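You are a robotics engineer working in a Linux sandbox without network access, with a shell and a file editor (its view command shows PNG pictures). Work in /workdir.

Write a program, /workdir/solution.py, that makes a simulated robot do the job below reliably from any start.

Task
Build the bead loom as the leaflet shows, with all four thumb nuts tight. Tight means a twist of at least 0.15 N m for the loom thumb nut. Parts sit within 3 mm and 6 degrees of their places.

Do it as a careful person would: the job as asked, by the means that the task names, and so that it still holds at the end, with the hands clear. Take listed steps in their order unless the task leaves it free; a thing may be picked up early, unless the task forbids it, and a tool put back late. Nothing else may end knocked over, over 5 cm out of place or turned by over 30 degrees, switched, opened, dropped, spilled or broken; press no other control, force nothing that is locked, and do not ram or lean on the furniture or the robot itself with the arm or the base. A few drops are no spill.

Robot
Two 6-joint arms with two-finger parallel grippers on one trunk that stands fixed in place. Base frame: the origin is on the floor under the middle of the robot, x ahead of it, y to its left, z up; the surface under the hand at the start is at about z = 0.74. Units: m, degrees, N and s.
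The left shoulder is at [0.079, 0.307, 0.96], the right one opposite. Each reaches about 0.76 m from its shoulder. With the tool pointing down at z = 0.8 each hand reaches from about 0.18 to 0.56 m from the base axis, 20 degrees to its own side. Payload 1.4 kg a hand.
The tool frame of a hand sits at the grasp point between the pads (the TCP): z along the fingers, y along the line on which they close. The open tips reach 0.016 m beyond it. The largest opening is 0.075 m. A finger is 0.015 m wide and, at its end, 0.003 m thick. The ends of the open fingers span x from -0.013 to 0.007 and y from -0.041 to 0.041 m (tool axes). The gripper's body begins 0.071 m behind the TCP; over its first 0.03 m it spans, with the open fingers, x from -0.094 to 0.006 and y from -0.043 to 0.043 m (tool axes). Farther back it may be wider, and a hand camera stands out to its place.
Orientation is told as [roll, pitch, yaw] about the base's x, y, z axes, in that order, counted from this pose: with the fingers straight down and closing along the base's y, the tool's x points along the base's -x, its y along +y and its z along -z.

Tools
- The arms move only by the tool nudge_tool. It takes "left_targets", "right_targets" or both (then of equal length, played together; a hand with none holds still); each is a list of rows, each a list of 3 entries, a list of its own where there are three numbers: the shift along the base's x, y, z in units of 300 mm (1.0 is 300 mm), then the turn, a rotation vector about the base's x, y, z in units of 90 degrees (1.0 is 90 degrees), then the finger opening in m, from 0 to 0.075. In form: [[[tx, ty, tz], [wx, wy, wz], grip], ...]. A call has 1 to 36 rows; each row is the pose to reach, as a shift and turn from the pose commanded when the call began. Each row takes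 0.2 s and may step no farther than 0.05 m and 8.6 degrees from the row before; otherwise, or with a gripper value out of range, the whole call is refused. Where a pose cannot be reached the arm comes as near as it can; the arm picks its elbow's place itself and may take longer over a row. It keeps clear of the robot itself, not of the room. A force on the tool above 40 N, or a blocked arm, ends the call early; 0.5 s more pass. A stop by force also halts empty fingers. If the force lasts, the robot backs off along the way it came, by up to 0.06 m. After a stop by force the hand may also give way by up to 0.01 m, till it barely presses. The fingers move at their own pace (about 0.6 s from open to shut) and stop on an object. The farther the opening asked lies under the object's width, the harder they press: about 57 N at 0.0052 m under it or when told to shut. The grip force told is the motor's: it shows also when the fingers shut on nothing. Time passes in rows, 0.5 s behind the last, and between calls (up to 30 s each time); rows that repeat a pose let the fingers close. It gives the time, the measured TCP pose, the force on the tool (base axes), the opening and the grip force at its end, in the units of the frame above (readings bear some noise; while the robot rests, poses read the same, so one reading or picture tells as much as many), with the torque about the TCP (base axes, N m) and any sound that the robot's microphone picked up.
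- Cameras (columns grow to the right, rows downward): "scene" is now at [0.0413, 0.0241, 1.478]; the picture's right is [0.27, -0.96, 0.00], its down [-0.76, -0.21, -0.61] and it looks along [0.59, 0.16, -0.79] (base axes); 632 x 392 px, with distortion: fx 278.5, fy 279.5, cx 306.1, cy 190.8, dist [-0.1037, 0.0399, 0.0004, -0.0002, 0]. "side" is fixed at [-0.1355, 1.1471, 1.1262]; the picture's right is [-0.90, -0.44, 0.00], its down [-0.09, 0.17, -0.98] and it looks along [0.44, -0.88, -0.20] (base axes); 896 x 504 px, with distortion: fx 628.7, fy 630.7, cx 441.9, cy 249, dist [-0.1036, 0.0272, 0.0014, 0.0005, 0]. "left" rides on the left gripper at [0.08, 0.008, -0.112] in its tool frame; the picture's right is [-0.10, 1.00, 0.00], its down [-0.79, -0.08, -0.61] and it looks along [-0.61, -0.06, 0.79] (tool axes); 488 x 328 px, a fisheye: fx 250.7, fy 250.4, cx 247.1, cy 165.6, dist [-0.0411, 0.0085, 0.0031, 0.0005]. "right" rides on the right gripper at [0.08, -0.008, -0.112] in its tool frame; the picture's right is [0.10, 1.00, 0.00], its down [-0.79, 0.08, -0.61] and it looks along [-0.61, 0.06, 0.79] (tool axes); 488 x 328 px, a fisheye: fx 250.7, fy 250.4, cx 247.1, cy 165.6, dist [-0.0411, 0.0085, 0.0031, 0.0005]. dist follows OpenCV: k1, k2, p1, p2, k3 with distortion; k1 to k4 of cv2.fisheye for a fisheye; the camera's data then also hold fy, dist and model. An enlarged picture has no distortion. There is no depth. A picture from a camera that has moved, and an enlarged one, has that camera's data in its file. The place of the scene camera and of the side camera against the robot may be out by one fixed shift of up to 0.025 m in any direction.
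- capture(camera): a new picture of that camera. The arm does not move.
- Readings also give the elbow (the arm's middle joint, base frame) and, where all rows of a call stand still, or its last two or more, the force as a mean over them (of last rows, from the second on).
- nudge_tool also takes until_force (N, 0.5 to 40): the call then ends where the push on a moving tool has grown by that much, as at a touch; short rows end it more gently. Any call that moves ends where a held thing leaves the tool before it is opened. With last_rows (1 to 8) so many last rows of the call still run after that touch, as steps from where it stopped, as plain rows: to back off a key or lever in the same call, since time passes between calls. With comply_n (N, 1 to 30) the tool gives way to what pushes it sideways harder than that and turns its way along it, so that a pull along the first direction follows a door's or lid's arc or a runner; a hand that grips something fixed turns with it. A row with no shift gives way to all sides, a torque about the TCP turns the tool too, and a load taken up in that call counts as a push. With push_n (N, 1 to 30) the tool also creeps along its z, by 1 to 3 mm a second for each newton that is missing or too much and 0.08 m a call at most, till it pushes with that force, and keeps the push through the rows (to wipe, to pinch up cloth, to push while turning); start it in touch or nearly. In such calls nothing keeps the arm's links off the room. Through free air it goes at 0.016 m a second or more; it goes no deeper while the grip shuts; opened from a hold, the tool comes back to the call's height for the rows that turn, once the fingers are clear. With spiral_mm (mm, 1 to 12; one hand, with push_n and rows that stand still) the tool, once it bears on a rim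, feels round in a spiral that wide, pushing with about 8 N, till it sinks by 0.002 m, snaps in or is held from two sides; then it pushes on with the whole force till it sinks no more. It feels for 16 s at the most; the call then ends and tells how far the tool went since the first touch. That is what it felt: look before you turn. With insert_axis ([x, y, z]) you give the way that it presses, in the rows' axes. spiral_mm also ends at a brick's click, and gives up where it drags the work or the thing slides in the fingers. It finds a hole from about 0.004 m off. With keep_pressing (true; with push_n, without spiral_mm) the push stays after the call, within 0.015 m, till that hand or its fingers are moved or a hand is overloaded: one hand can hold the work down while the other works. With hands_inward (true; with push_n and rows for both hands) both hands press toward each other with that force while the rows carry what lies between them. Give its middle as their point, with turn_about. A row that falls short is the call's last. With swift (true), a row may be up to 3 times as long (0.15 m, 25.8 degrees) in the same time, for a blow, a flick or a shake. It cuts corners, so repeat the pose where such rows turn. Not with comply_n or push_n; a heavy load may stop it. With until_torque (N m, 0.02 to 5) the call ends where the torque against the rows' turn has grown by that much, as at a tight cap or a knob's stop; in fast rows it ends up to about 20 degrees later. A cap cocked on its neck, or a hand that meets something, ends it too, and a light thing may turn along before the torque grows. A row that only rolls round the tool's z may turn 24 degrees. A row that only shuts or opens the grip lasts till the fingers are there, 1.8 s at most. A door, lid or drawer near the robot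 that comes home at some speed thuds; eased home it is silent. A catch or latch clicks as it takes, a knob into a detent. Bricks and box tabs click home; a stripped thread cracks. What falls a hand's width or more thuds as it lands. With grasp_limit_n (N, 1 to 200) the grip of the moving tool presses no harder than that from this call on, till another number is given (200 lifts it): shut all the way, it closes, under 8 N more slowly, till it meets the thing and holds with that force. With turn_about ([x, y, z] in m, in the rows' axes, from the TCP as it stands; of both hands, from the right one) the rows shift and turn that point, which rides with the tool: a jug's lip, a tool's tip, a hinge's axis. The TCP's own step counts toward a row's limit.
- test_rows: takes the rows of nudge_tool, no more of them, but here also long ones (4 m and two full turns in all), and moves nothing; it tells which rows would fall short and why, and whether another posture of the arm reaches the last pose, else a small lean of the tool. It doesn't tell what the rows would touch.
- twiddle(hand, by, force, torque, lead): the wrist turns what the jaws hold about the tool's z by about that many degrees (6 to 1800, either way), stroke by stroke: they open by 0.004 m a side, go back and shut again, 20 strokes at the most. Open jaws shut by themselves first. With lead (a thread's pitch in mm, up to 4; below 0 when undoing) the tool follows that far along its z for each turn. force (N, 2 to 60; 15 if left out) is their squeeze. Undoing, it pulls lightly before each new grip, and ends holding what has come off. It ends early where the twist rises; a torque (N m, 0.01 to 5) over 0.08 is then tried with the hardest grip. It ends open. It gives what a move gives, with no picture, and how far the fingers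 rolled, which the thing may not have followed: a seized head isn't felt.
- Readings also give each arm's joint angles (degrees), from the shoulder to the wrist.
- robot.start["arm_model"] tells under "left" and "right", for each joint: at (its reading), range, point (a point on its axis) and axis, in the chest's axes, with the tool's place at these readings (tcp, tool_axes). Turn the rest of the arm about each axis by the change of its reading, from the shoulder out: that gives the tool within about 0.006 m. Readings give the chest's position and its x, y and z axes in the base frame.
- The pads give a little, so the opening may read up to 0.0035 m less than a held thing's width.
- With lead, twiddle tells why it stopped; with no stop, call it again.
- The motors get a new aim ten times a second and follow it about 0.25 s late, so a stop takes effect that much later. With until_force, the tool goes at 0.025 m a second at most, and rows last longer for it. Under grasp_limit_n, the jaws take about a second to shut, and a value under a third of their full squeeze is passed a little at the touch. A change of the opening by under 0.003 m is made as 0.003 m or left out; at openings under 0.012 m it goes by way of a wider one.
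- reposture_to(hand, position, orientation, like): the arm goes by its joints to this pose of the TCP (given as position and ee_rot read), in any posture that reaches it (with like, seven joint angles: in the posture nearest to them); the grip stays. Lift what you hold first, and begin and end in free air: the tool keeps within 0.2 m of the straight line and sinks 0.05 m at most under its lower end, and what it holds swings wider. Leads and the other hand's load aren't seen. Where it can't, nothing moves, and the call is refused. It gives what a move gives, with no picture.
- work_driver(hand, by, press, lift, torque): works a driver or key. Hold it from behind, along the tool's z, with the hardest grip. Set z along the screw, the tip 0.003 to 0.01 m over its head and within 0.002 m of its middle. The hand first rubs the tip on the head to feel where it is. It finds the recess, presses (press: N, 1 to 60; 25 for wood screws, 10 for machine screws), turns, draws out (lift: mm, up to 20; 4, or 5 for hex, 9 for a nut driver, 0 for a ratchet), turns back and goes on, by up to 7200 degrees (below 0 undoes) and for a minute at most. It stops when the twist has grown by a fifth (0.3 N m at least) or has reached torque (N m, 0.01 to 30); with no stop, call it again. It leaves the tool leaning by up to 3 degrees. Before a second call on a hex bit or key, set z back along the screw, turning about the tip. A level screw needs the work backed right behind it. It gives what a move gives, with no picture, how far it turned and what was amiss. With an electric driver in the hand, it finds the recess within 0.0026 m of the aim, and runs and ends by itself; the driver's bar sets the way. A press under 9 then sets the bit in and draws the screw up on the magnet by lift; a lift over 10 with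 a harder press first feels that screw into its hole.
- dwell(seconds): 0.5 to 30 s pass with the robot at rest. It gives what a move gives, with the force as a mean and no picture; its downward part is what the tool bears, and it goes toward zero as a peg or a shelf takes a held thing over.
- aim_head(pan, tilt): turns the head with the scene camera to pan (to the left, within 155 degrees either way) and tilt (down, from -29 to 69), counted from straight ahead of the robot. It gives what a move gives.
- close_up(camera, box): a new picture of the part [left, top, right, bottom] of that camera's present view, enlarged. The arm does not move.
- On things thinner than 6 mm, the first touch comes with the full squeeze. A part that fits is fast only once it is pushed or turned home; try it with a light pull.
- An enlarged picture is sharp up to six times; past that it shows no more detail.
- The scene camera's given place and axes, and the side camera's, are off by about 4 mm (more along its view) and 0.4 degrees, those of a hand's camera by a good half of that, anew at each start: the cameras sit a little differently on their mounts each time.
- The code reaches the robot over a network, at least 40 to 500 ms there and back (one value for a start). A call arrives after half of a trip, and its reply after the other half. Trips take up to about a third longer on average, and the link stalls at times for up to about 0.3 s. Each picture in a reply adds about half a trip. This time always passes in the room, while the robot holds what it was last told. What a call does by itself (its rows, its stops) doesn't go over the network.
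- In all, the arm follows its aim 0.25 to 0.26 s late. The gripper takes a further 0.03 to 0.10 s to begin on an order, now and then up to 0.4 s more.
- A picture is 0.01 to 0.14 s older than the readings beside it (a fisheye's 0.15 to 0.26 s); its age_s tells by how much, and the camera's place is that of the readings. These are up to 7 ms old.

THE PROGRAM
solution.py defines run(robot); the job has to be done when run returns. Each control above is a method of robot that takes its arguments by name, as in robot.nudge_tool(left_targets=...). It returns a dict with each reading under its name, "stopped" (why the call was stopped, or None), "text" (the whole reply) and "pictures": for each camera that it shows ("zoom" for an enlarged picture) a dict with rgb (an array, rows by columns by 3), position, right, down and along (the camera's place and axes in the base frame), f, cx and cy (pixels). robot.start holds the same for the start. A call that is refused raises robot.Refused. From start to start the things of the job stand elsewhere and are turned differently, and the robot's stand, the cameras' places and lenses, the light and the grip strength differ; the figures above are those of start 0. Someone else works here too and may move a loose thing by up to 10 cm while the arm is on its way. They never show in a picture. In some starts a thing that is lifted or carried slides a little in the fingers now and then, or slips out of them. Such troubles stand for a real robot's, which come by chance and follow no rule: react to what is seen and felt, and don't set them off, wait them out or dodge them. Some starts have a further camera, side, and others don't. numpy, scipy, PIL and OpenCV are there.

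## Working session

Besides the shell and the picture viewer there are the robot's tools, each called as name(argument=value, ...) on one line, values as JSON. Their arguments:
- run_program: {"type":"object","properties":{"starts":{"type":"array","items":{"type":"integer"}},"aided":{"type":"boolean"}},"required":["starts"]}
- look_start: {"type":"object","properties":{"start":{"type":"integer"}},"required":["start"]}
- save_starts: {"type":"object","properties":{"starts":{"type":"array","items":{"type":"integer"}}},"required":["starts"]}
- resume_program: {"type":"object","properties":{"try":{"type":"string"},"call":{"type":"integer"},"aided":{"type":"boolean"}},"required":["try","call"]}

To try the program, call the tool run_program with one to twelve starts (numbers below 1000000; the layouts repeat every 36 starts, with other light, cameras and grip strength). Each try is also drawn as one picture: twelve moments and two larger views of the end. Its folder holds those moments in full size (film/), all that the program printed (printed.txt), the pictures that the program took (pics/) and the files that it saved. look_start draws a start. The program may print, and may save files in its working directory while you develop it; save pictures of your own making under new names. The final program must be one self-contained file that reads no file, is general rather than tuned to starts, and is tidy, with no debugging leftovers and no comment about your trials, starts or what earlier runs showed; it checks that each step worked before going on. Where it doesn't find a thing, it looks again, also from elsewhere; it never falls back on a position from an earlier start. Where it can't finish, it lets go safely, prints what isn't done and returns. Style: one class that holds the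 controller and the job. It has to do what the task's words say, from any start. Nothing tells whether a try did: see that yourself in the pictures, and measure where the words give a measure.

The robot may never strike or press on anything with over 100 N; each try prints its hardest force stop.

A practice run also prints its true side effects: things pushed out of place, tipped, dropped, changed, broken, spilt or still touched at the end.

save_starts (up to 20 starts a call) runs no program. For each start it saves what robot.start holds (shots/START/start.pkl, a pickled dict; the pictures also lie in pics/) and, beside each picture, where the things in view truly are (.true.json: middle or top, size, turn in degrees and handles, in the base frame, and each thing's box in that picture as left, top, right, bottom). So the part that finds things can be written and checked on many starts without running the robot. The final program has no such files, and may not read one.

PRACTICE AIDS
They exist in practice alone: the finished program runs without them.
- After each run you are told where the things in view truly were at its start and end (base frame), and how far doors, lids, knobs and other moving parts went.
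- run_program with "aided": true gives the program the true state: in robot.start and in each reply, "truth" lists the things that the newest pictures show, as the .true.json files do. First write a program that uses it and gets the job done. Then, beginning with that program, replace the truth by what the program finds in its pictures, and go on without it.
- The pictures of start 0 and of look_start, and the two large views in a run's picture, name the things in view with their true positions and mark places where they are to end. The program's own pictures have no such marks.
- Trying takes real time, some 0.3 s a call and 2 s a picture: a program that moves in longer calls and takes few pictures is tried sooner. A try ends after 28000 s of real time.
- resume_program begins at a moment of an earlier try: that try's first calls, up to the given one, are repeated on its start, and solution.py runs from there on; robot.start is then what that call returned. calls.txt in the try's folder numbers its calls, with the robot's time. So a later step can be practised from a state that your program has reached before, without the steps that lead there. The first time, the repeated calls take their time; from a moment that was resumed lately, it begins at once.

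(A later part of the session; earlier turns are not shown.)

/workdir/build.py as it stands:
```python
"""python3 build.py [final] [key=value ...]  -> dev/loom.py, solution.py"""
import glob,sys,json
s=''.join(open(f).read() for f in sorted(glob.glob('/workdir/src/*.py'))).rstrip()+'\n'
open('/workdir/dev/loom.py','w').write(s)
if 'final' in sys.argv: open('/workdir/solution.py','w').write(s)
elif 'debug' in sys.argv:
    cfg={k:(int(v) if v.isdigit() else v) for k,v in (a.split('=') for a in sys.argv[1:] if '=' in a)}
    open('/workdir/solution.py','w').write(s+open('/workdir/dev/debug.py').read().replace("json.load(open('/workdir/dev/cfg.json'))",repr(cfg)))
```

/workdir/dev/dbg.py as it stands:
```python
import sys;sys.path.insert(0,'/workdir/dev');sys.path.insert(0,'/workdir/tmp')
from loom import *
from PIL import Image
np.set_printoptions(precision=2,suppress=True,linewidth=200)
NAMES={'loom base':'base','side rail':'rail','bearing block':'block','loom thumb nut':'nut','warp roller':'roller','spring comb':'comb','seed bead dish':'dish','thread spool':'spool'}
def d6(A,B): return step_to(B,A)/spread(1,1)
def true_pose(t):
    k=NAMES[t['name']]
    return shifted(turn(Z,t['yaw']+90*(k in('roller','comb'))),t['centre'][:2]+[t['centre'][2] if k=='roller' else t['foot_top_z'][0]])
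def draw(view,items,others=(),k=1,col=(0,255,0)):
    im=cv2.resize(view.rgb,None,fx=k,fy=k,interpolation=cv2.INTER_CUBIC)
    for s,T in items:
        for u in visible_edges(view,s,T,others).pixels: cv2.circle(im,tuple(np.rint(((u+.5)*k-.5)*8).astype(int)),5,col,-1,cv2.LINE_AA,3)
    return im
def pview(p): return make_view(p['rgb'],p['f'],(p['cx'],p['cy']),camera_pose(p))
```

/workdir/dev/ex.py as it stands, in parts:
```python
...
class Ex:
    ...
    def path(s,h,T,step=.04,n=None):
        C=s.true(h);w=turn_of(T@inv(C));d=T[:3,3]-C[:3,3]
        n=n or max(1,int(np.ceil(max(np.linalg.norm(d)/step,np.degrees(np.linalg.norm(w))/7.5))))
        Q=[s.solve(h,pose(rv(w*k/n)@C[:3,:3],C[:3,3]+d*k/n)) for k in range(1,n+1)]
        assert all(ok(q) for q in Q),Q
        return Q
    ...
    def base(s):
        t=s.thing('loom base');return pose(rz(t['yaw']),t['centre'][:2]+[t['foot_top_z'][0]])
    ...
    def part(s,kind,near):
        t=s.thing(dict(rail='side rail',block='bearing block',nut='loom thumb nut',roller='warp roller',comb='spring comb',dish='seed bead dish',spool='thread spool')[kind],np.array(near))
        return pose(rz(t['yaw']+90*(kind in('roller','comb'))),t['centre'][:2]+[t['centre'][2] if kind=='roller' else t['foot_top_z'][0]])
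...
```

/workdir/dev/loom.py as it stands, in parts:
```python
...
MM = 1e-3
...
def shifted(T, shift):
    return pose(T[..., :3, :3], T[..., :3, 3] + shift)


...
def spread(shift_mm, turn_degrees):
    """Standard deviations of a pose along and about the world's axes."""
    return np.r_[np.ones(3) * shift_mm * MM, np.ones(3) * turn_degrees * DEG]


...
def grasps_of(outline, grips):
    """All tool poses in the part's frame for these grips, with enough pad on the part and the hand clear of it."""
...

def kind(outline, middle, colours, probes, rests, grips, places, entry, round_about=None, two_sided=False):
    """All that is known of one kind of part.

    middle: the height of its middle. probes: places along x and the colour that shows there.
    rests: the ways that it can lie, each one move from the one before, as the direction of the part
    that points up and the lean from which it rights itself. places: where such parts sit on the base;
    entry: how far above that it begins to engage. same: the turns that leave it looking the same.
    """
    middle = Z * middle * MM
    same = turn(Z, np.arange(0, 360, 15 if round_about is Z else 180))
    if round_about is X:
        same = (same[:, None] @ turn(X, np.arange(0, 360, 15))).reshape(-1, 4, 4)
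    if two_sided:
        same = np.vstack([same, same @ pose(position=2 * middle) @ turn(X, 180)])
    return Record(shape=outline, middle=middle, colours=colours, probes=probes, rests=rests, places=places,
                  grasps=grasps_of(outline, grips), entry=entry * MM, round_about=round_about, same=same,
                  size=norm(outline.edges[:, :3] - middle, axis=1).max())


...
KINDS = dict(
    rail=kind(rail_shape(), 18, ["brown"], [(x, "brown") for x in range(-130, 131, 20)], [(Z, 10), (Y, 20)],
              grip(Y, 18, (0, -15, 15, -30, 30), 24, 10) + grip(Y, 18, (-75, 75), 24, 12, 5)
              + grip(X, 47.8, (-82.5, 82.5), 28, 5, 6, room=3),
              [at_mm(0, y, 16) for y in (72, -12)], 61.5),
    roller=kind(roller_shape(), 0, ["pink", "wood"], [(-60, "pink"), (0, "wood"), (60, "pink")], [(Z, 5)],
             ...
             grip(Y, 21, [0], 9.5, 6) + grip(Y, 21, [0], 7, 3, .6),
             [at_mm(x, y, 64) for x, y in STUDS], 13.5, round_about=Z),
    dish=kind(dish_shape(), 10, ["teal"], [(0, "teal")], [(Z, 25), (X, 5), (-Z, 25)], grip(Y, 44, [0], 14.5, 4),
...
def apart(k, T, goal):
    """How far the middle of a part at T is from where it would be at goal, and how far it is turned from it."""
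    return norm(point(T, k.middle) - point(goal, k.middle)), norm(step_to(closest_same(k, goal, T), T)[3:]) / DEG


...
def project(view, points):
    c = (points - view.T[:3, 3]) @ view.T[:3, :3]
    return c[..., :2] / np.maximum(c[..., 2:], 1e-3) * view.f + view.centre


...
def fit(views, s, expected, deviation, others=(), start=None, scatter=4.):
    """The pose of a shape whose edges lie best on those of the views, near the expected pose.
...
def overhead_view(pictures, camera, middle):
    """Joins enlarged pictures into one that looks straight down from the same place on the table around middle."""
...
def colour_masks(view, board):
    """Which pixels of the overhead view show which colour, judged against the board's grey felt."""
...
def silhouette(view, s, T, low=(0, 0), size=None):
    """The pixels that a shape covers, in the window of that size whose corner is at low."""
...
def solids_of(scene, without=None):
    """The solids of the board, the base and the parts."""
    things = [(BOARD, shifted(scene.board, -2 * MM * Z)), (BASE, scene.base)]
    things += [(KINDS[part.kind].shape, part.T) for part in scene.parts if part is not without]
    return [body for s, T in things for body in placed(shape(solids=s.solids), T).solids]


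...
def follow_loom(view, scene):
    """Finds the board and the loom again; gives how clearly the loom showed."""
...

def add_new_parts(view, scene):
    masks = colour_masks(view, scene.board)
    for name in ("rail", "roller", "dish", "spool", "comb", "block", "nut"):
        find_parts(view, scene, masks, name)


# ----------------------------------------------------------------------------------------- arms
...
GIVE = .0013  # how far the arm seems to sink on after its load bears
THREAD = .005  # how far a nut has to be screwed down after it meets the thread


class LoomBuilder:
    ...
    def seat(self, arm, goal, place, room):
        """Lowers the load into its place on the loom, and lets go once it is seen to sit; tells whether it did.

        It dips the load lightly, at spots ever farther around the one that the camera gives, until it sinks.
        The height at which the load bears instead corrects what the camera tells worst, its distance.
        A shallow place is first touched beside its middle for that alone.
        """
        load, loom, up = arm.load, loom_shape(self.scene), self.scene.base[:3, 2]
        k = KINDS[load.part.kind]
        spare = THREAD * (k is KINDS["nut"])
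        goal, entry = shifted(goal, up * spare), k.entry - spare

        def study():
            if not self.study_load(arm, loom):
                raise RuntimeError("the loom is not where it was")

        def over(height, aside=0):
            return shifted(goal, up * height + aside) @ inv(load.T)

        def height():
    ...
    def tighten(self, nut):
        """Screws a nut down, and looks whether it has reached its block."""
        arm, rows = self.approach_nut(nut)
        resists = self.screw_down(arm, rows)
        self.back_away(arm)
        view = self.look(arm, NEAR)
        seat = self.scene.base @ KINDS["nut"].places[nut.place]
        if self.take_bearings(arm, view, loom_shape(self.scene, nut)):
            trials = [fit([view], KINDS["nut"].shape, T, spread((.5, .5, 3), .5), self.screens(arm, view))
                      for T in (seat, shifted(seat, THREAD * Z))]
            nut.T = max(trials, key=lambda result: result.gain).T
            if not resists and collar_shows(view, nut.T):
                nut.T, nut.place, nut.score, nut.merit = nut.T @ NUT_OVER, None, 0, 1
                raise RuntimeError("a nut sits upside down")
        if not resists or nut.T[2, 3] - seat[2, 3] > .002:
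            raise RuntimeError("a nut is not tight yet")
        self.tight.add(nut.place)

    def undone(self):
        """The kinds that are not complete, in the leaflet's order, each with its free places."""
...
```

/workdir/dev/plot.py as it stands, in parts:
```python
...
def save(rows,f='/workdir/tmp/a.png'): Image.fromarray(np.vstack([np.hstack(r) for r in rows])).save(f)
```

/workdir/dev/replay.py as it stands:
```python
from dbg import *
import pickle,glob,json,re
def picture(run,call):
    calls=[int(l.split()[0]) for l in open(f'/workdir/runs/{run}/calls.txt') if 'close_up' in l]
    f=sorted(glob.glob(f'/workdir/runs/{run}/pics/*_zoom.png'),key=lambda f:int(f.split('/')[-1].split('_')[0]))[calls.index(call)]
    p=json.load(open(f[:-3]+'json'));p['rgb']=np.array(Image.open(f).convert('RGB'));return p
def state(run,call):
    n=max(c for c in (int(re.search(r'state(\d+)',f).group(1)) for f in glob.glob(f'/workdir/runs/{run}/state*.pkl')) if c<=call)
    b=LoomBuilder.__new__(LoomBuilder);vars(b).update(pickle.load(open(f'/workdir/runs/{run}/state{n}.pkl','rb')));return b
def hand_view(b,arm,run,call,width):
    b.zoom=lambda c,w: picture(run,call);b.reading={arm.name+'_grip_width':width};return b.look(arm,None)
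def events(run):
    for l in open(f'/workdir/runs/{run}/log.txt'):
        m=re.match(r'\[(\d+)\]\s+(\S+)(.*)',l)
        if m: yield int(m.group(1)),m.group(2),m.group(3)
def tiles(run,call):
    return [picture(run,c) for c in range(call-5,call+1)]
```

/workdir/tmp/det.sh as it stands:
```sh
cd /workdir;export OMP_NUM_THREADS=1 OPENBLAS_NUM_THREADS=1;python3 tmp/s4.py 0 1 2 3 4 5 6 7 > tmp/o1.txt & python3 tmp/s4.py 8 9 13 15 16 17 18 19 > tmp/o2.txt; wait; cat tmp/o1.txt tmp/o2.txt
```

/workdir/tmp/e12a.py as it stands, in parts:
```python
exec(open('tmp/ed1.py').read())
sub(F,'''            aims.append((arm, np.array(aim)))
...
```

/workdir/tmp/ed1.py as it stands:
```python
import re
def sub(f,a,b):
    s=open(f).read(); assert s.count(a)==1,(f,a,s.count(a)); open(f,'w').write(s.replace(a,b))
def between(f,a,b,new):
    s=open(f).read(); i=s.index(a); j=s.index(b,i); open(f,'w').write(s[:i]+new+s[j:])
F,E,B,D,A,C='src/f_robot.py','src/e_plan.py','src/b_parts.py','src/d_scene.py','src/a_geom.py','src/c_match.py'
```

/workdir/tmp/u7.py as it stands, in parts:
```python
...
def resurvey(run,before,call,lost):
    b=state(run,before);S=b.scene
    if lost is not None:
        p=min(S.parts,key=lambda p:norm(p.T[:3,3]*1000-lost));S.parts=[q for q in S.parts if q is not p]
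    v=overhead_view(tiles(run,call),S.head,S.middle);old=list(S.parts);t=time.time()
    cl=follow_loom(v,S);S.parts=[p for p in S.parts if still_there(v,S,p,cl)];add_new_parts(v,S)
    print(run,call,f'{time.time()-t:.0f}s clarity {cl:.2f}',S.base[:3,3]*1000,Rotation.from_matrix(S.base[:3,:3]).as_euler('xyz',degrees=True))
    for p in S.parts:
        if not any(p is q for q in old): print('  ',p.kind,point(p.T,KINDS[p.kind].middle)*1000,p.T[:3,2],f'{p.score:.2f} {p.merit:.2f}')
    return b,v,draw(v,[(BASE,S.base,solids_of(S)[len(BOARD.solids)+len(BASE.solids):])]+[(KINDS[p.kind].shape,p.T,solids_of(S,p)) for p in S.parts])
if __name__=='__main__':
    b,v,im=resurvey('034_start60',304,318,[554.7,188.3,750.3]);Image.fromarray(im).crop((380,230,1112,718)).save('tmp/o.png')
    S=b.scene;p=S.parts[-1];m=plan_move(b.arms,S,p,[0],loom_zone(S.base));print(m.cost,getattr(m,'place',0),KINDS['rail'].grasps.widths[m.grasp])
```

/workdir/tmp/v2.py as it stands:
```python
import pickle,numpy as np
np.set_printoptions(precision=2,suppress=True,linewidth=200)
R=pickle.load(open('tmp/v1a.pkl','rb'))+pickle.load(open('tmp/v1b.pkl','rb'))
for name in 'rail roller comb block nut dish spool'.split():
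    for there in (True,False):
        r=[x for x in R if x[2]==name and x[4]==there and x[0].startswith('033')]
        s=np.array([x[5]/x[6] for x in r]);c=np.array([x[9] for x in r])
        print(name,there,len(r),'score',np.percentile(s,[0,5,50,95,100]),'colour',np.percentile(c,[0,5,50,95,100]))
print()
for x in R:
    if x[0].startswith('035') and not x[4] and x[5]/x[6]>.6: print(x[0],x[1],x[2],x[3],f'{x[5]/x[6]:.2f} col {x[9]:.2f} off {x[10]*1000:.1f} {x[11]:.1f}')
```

```bash
cd /workdir; sed -i 's/^        s=np.array/        if not r: continue\n        s=np.array/' tmp/v2.py; python3 tmp/v2.py | tail -n +13 | awk '{k=$1 $3 $4; if (c[k]++<3) print}'
```

```text
spool False 10 score [0.09 0.09 0.13 0.16 0.16] colour [0.02 0.02 0.02 0.03 0.03]

035_start48 204 roller 1 0.90 col 0.84 off 0.3 0.3
035_start48 225 roller 1 0.90 col 0.84 off 0.3 0.3
035_start48 250 roller 1 0.89 col 0.84 off 0.5 0.3
035_start53 230 comb 1 1.05 col 0.66 off 0.7 0.6
035_start53 253 comb 1 1.03 col 0.66 off 0.7 0.6
035_start53 289 comb 1 1.04 col 0.67 off 0.7 0.6
035_start57 177 roller 0 0.90 col 0.84 off 0.4 0.3
035_start57 192 roller 0 0.93 col 0.84 off 0.5 0.3
035_start57 207 roller 0 0.95 col 0.84 off 0.5 0.3
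```

```bash
cd /workdir; cat > tmp/e12b.py <<'EOF'
exec(open('tmp/ed1.py').read())
sub(D,'''def add_new_parts(view, scene):
    masks = colour_masks(view, scene.board)
''','''def find_fallen(view, scene, masks, name, places, clarity):
    """Adds a missing part of one kind if it has fallen right into one of these places."""
    k = KINDS[name]
    mask = np.any([masks[colour] for colour in k.colours], axis=0)
    for place in places:
        if sum(part.kind == name for part in scene.parts) < len(k.places):
            T = shifted(scene.base @ k.places[place], k.thread * Z)
            found = fit([view], k.shape, T, spread((1.5, 1.5, 1), 1.5), solids_of(scene), scatter=2)
            coloured = mask[silhouette(view, k.shape, T)].mean() > .25
            if found.score > .75 * clarity and apart(k, found.T, T)[0] < .003 and coloured:
                scene.parts.append(Record(kind=name, T=T, score=found.score, merit=1, place=place, misses=0))


def add_new_parts(view, scene, masks):
''')
sub(F,'''        add_new_parts(view, scene)
''','''        masks = colour_masks(view, scene.board)
        for name, free in self.undone()[:1]:
            find_fallen(view, scene, masks, name, free, clarity)
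        add_new_parts(view, scene, masks)
''')
sub(F,'''THREAD = .005  # how far a nut has to be screwed down after it meets the thread
''','')
sub(F,'''        spare = THREAD * (k is KINDS["nut"])
        goal, entry = shifted(goal, up * spare), k.entry - spare
''','''        goal, entry = shifted(goal, up * k.thread), k.entry - k.thread
''')
sub(F,'''shifted(seat, THREAD * Z))]''','''shifted(seat, KINDS["nut"].thread * Z))]''')
sub(B,'''places, entry, round_about=None, two_sided=False):''','''places, entry, thread=0, round_about=None, two_sided=False):''')
sub(B,'''    entry: how far above that it begins to engage. same: the turns that leave it looking the same.
''','''    entry: how far above that it begins to engage; thread: how much of that it has to be screwed.
    same: the turns that leave it looking the same.
''')
sub(B,'''                  grasps=grasps_of(outline, grips), entry=entry * MM, round_about=round_about, same=same,
                  size=norm''','''                  grasps=grasps_of(outline, grips), entry=entry * MM, thread=thread * MM, round_about=round_about,
                  same=same, size=norm''')
sub(B,'''13.5, round_about=Z)''','''13.5, thread=5, round_about=Z)''')
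EOF
python3 tmp/e12b.py; python3 build.py; python3 tmp/lint.py; grep -n "add_new_parts\|THREAD" dev/*.py tmp/s4.py tmp/u7.py | grep -v "^dev/loom" | cut -c1-160
sed -i 's/add_new_parts(v,S)/add_new_parts(v,S,colour_masks(v,S.board))/' tmp/u7.py; grep -n "add_new_parts" tmp/s4.py
cat > tmp/v3.py <<'EOF'
import sys;sys.path.insert(0,'dev')
from replay import *
np.set_printoptions(precision=1,suppress=True,linewidth=200)
C={'48':[(204,'roller'),(337,'comb'),(416,'block'),(659,'block')],'53':[(230,'comb'),(388,'block'),(1686,'nut'),(1798,'dish')],'57':[(177,'roller'),(332,'block'),(461,'block'),(1300,'spool')],'60':[(296,'comb'),(362,'block'),(642,'nut'),(760,'nut'),(818,'dish')]}
for s,cs in C.items():
    run='035_start'+s
    for call,name in cs:
        b=state(run,call);S=b.scene
        S.parts=[p for p in S.parts if p.kind!=name or p.place is not None]
        v=overhead_view(tiles(run,call),S.head,S.middle);cl=follow_loom(v,S)
        k=KINDS[name];free=[i for i in range(len(k.places)) if all(p.kind!=name or p.place!=i for p in S.parts)]
        n=len(S.parts);masks=colour_masks(v,S.board);mask=np.any([masks[c] for c in k.colours],axis=0);out=[]
        for place in free:
            T=shifted(S.base@k.places[place],k.thread*Z);f=fit([v],k.shape,T,spread((1.5,1.5,1),1.5),solids_of(S),scatter=2)
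            out.append(f'{place}: {f.score/cl:.2f} c{mask[silhouette(v,k.shape,T)].mean():.2f} {apart(k,f.T,T)[0]*1000:.1f}')
        find_fallen(v,S,masks,name,free,cl)
        print(run,call,name,[p.place for p in S.parts[n:]],out)
EOF
export OMP_NUM_THREADS=1 OPENBLAS_NUM_THREADS=1; python3 tmp/v3.py
```

```text
unused run
2082 lines; >120: 0
tmp/s4.py:7:    S=first_scene(tiles,mid);v=overhead_view(tiles,S.head,mid);ok=follow_loom(v,S);t1=time.time();add_new_parts(v,S)
tmp/u7.py:16:    cl=follow_loom(v,S);S.parts=[p for p in S.parts if still_there(v,S,p,cl)];add_new_parts(v,S)
7:    S=first_scene(tiles,mid);v=overhead_view(tiles,S.head,mid);ok=follow_loom(v,S);t1=time.time();add_new_parts(v,S)
035_start48 204 roller [1] ['0: 0.23 c0.51 1.1', '1: 0.90 c0.84 0.3']
035_start48 337 comb [] ['1: 0.33 c0.94 2.5']
035_start48 416 block [1] ['0: 0.33 c0.05 0.7', '1: 1.19 c0.66 0.4', '2: 0.47 c0.06 0.7', '3: 0.44 c0.04 1.0']
035_start48 659 block [] ['1: 0.50 c0.38 1.1', '2: 0.44 c0.06 0.7', '3: 0.44 c0.04 1.0']
035_start53 230 comb [1] ['0: 0.29 c0.42 0.5', '1: 1.05 c0.66 0.7']
035_start53 388 block [0] ['0: 1.10 c0.63 0.1', '2: 0.39 c0.04 1.3', '3: 0.42 c0.04 0.3']
035_start53 1686 nut [] ['0: 0.17 c0.00 0.0', '1: 0.18 c0.00 0.2', '2: 0.15 c0.00 0.5', '3: 0.10 c0.00 0.5']
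035_start53 1798 dish [0] ['0: 1.14 c0.80 0.1']
035_start57 177 roller [0] ['0: 0.92 c0.84 0.5']
035_start57 332 block [] ['1: 0.36 c0.27 1.7', '2: 0.44 c0.04 0.2', '3: 0.42 c0.04 1.2']
035_start57 461 block [] ['1: 0.56 c0.42 0.8', '2: 0.45 c0.04 0.0', '3: 0.42 c0.04 1.2']
035_start57 1300 spool [] ['0: 0.14 c0.03 0.2']
035_start60 296 comb [] ['1: 0.27 c0.32 0.9']
035_start60 362 block [] ['0: 0.35 c0.13 0.1', '1: 0.34 c0.04 0.7', '2: 0.44 c0.05 1.1', '3: 0.43 c0.04 0.5']
035_start60 642 nut [] ['1: 0.17 c0.00 0.2', '2: 0.20 c0.00 0.3', '3: 0.18 c0.00 0.4']
035_start60 760 nut [2] ['2: 1.12 c0.80 0.1', '3: 0.19 c0.00 0.5']
035_start60 818 dish [0] ['0: 1.16 c0.53 0.5']
```

```bash
cd /workdir; sed -i 's/add_new_parts(v,S)/add_new_parts(v,S,colour_masks(v,S.board))/' tmp/s4.py; cat > tmp/v4.py <<'EOF'
import sys;sys.path.insert(0,'dev')
from replay import *
ims=[]
for s,call in (('53',1798),('60',818),('60',760),('57',332),('57',461),('48',337),('48',659),('57',1300),('60',362)):
    run='035_start'+s;b=state(run,call);S=b.scene
    v=overhead_view(tiles(run,call),S.head,S.middle);c=project(v,S.base[:3,3]).astype(int)
    im=v.rgb[c[1]-210:c[1]+130,c[0]-240:c[0]+240].copy();cv2.putText(im,f'{s} {call}',(5,20),0,.7,(255,255,0),2);ims.append(im)
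Image.fromarray(np.vstack([np.hstack(ims[i:i+3]) for i in (0,3,6)])).save('tmp/o.png')
EOF
python3 tmp/v4.py
```

```text
(no output)
```

View /workdir/tmp/o.png

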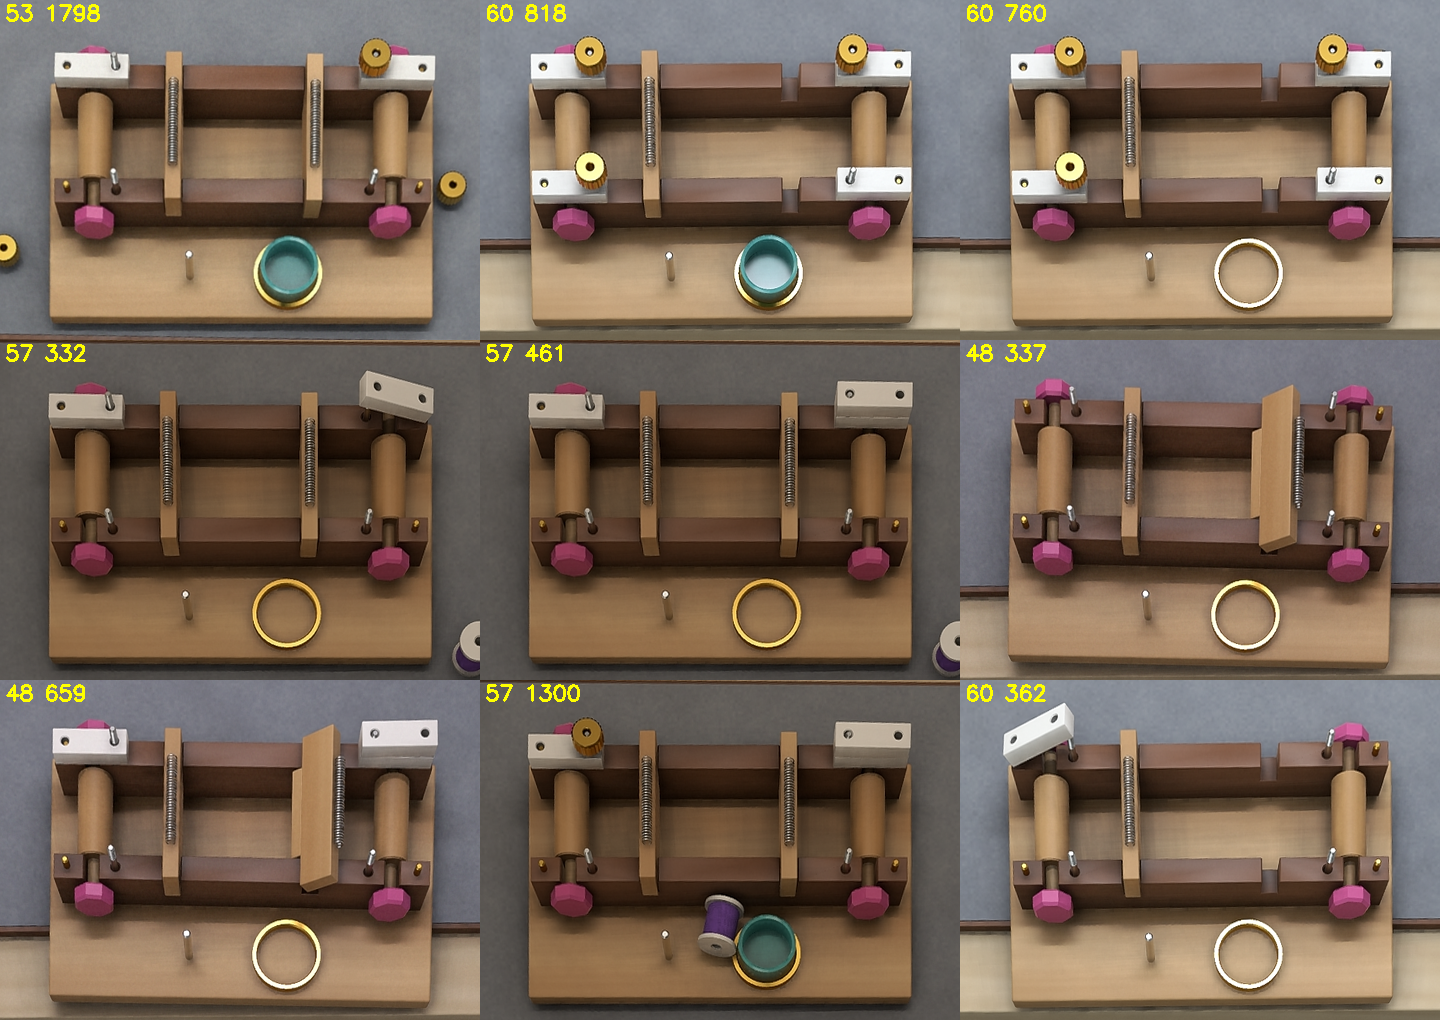

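```bash
cd /workdir; bash tmp/det.sh 2>&1 | cut -c1-200 | head -60
```

```text
0 0.5979930594345463 16 16 4+9s 
1 0.6005189717062346 16 16 5+11s 
2 0.6211453133468647 16 16 5+11s 
3 0.584604911406252 16 16 5+11s roller [-8. -3.  4.] tilt 3/9 s0.56 m0.93
4 0.5903735745185422 16 16 4+12s 
5 0.5821137689318562 16 16 5+10s 
6 0.5625753706219045 16 15 5+18s comb [ 2.  2. -0.] tilt 2/2 s0.39 m0.75
7 0.5893646826609528 16 16 4+9s nut [1. 0. 1.] tilt 8/0 s0.60 m0.92
8 0.6064167438329446 16 16 5+9s 
9 0.589817044253072 16 16 5+11s 
13 0.5801314230927525 16 16 6+10s 
15 0.5851980484998637 16 16 5+11s 
16 0.6078425664304367 16 16 5+10s roller [ 3. -2. -6.] tilt 2/9 s0.56 m0.91
17 0.601613656313402 16 16 5+12s 
18 0.5773123924708985 16 15 5+16s nut [-1.  0. -0.] tilt 1/0 s0.60 m0.71
19 0.5964947738161611 16 16 4+10s 
```

```bash
cd /workdir; python3 build.py final; cp solution.py tmp/final_c12a.py; cp -r src tmp/src_c12b; python3 tmp/lint.py; python3 -c "import solution; print('ok')"; grep -c "" solution.py; grep -n "open(\|pickle\|DEV" solution.py | head
```

```text
unused run
2082 lines; >120: 0
ok
2081
```

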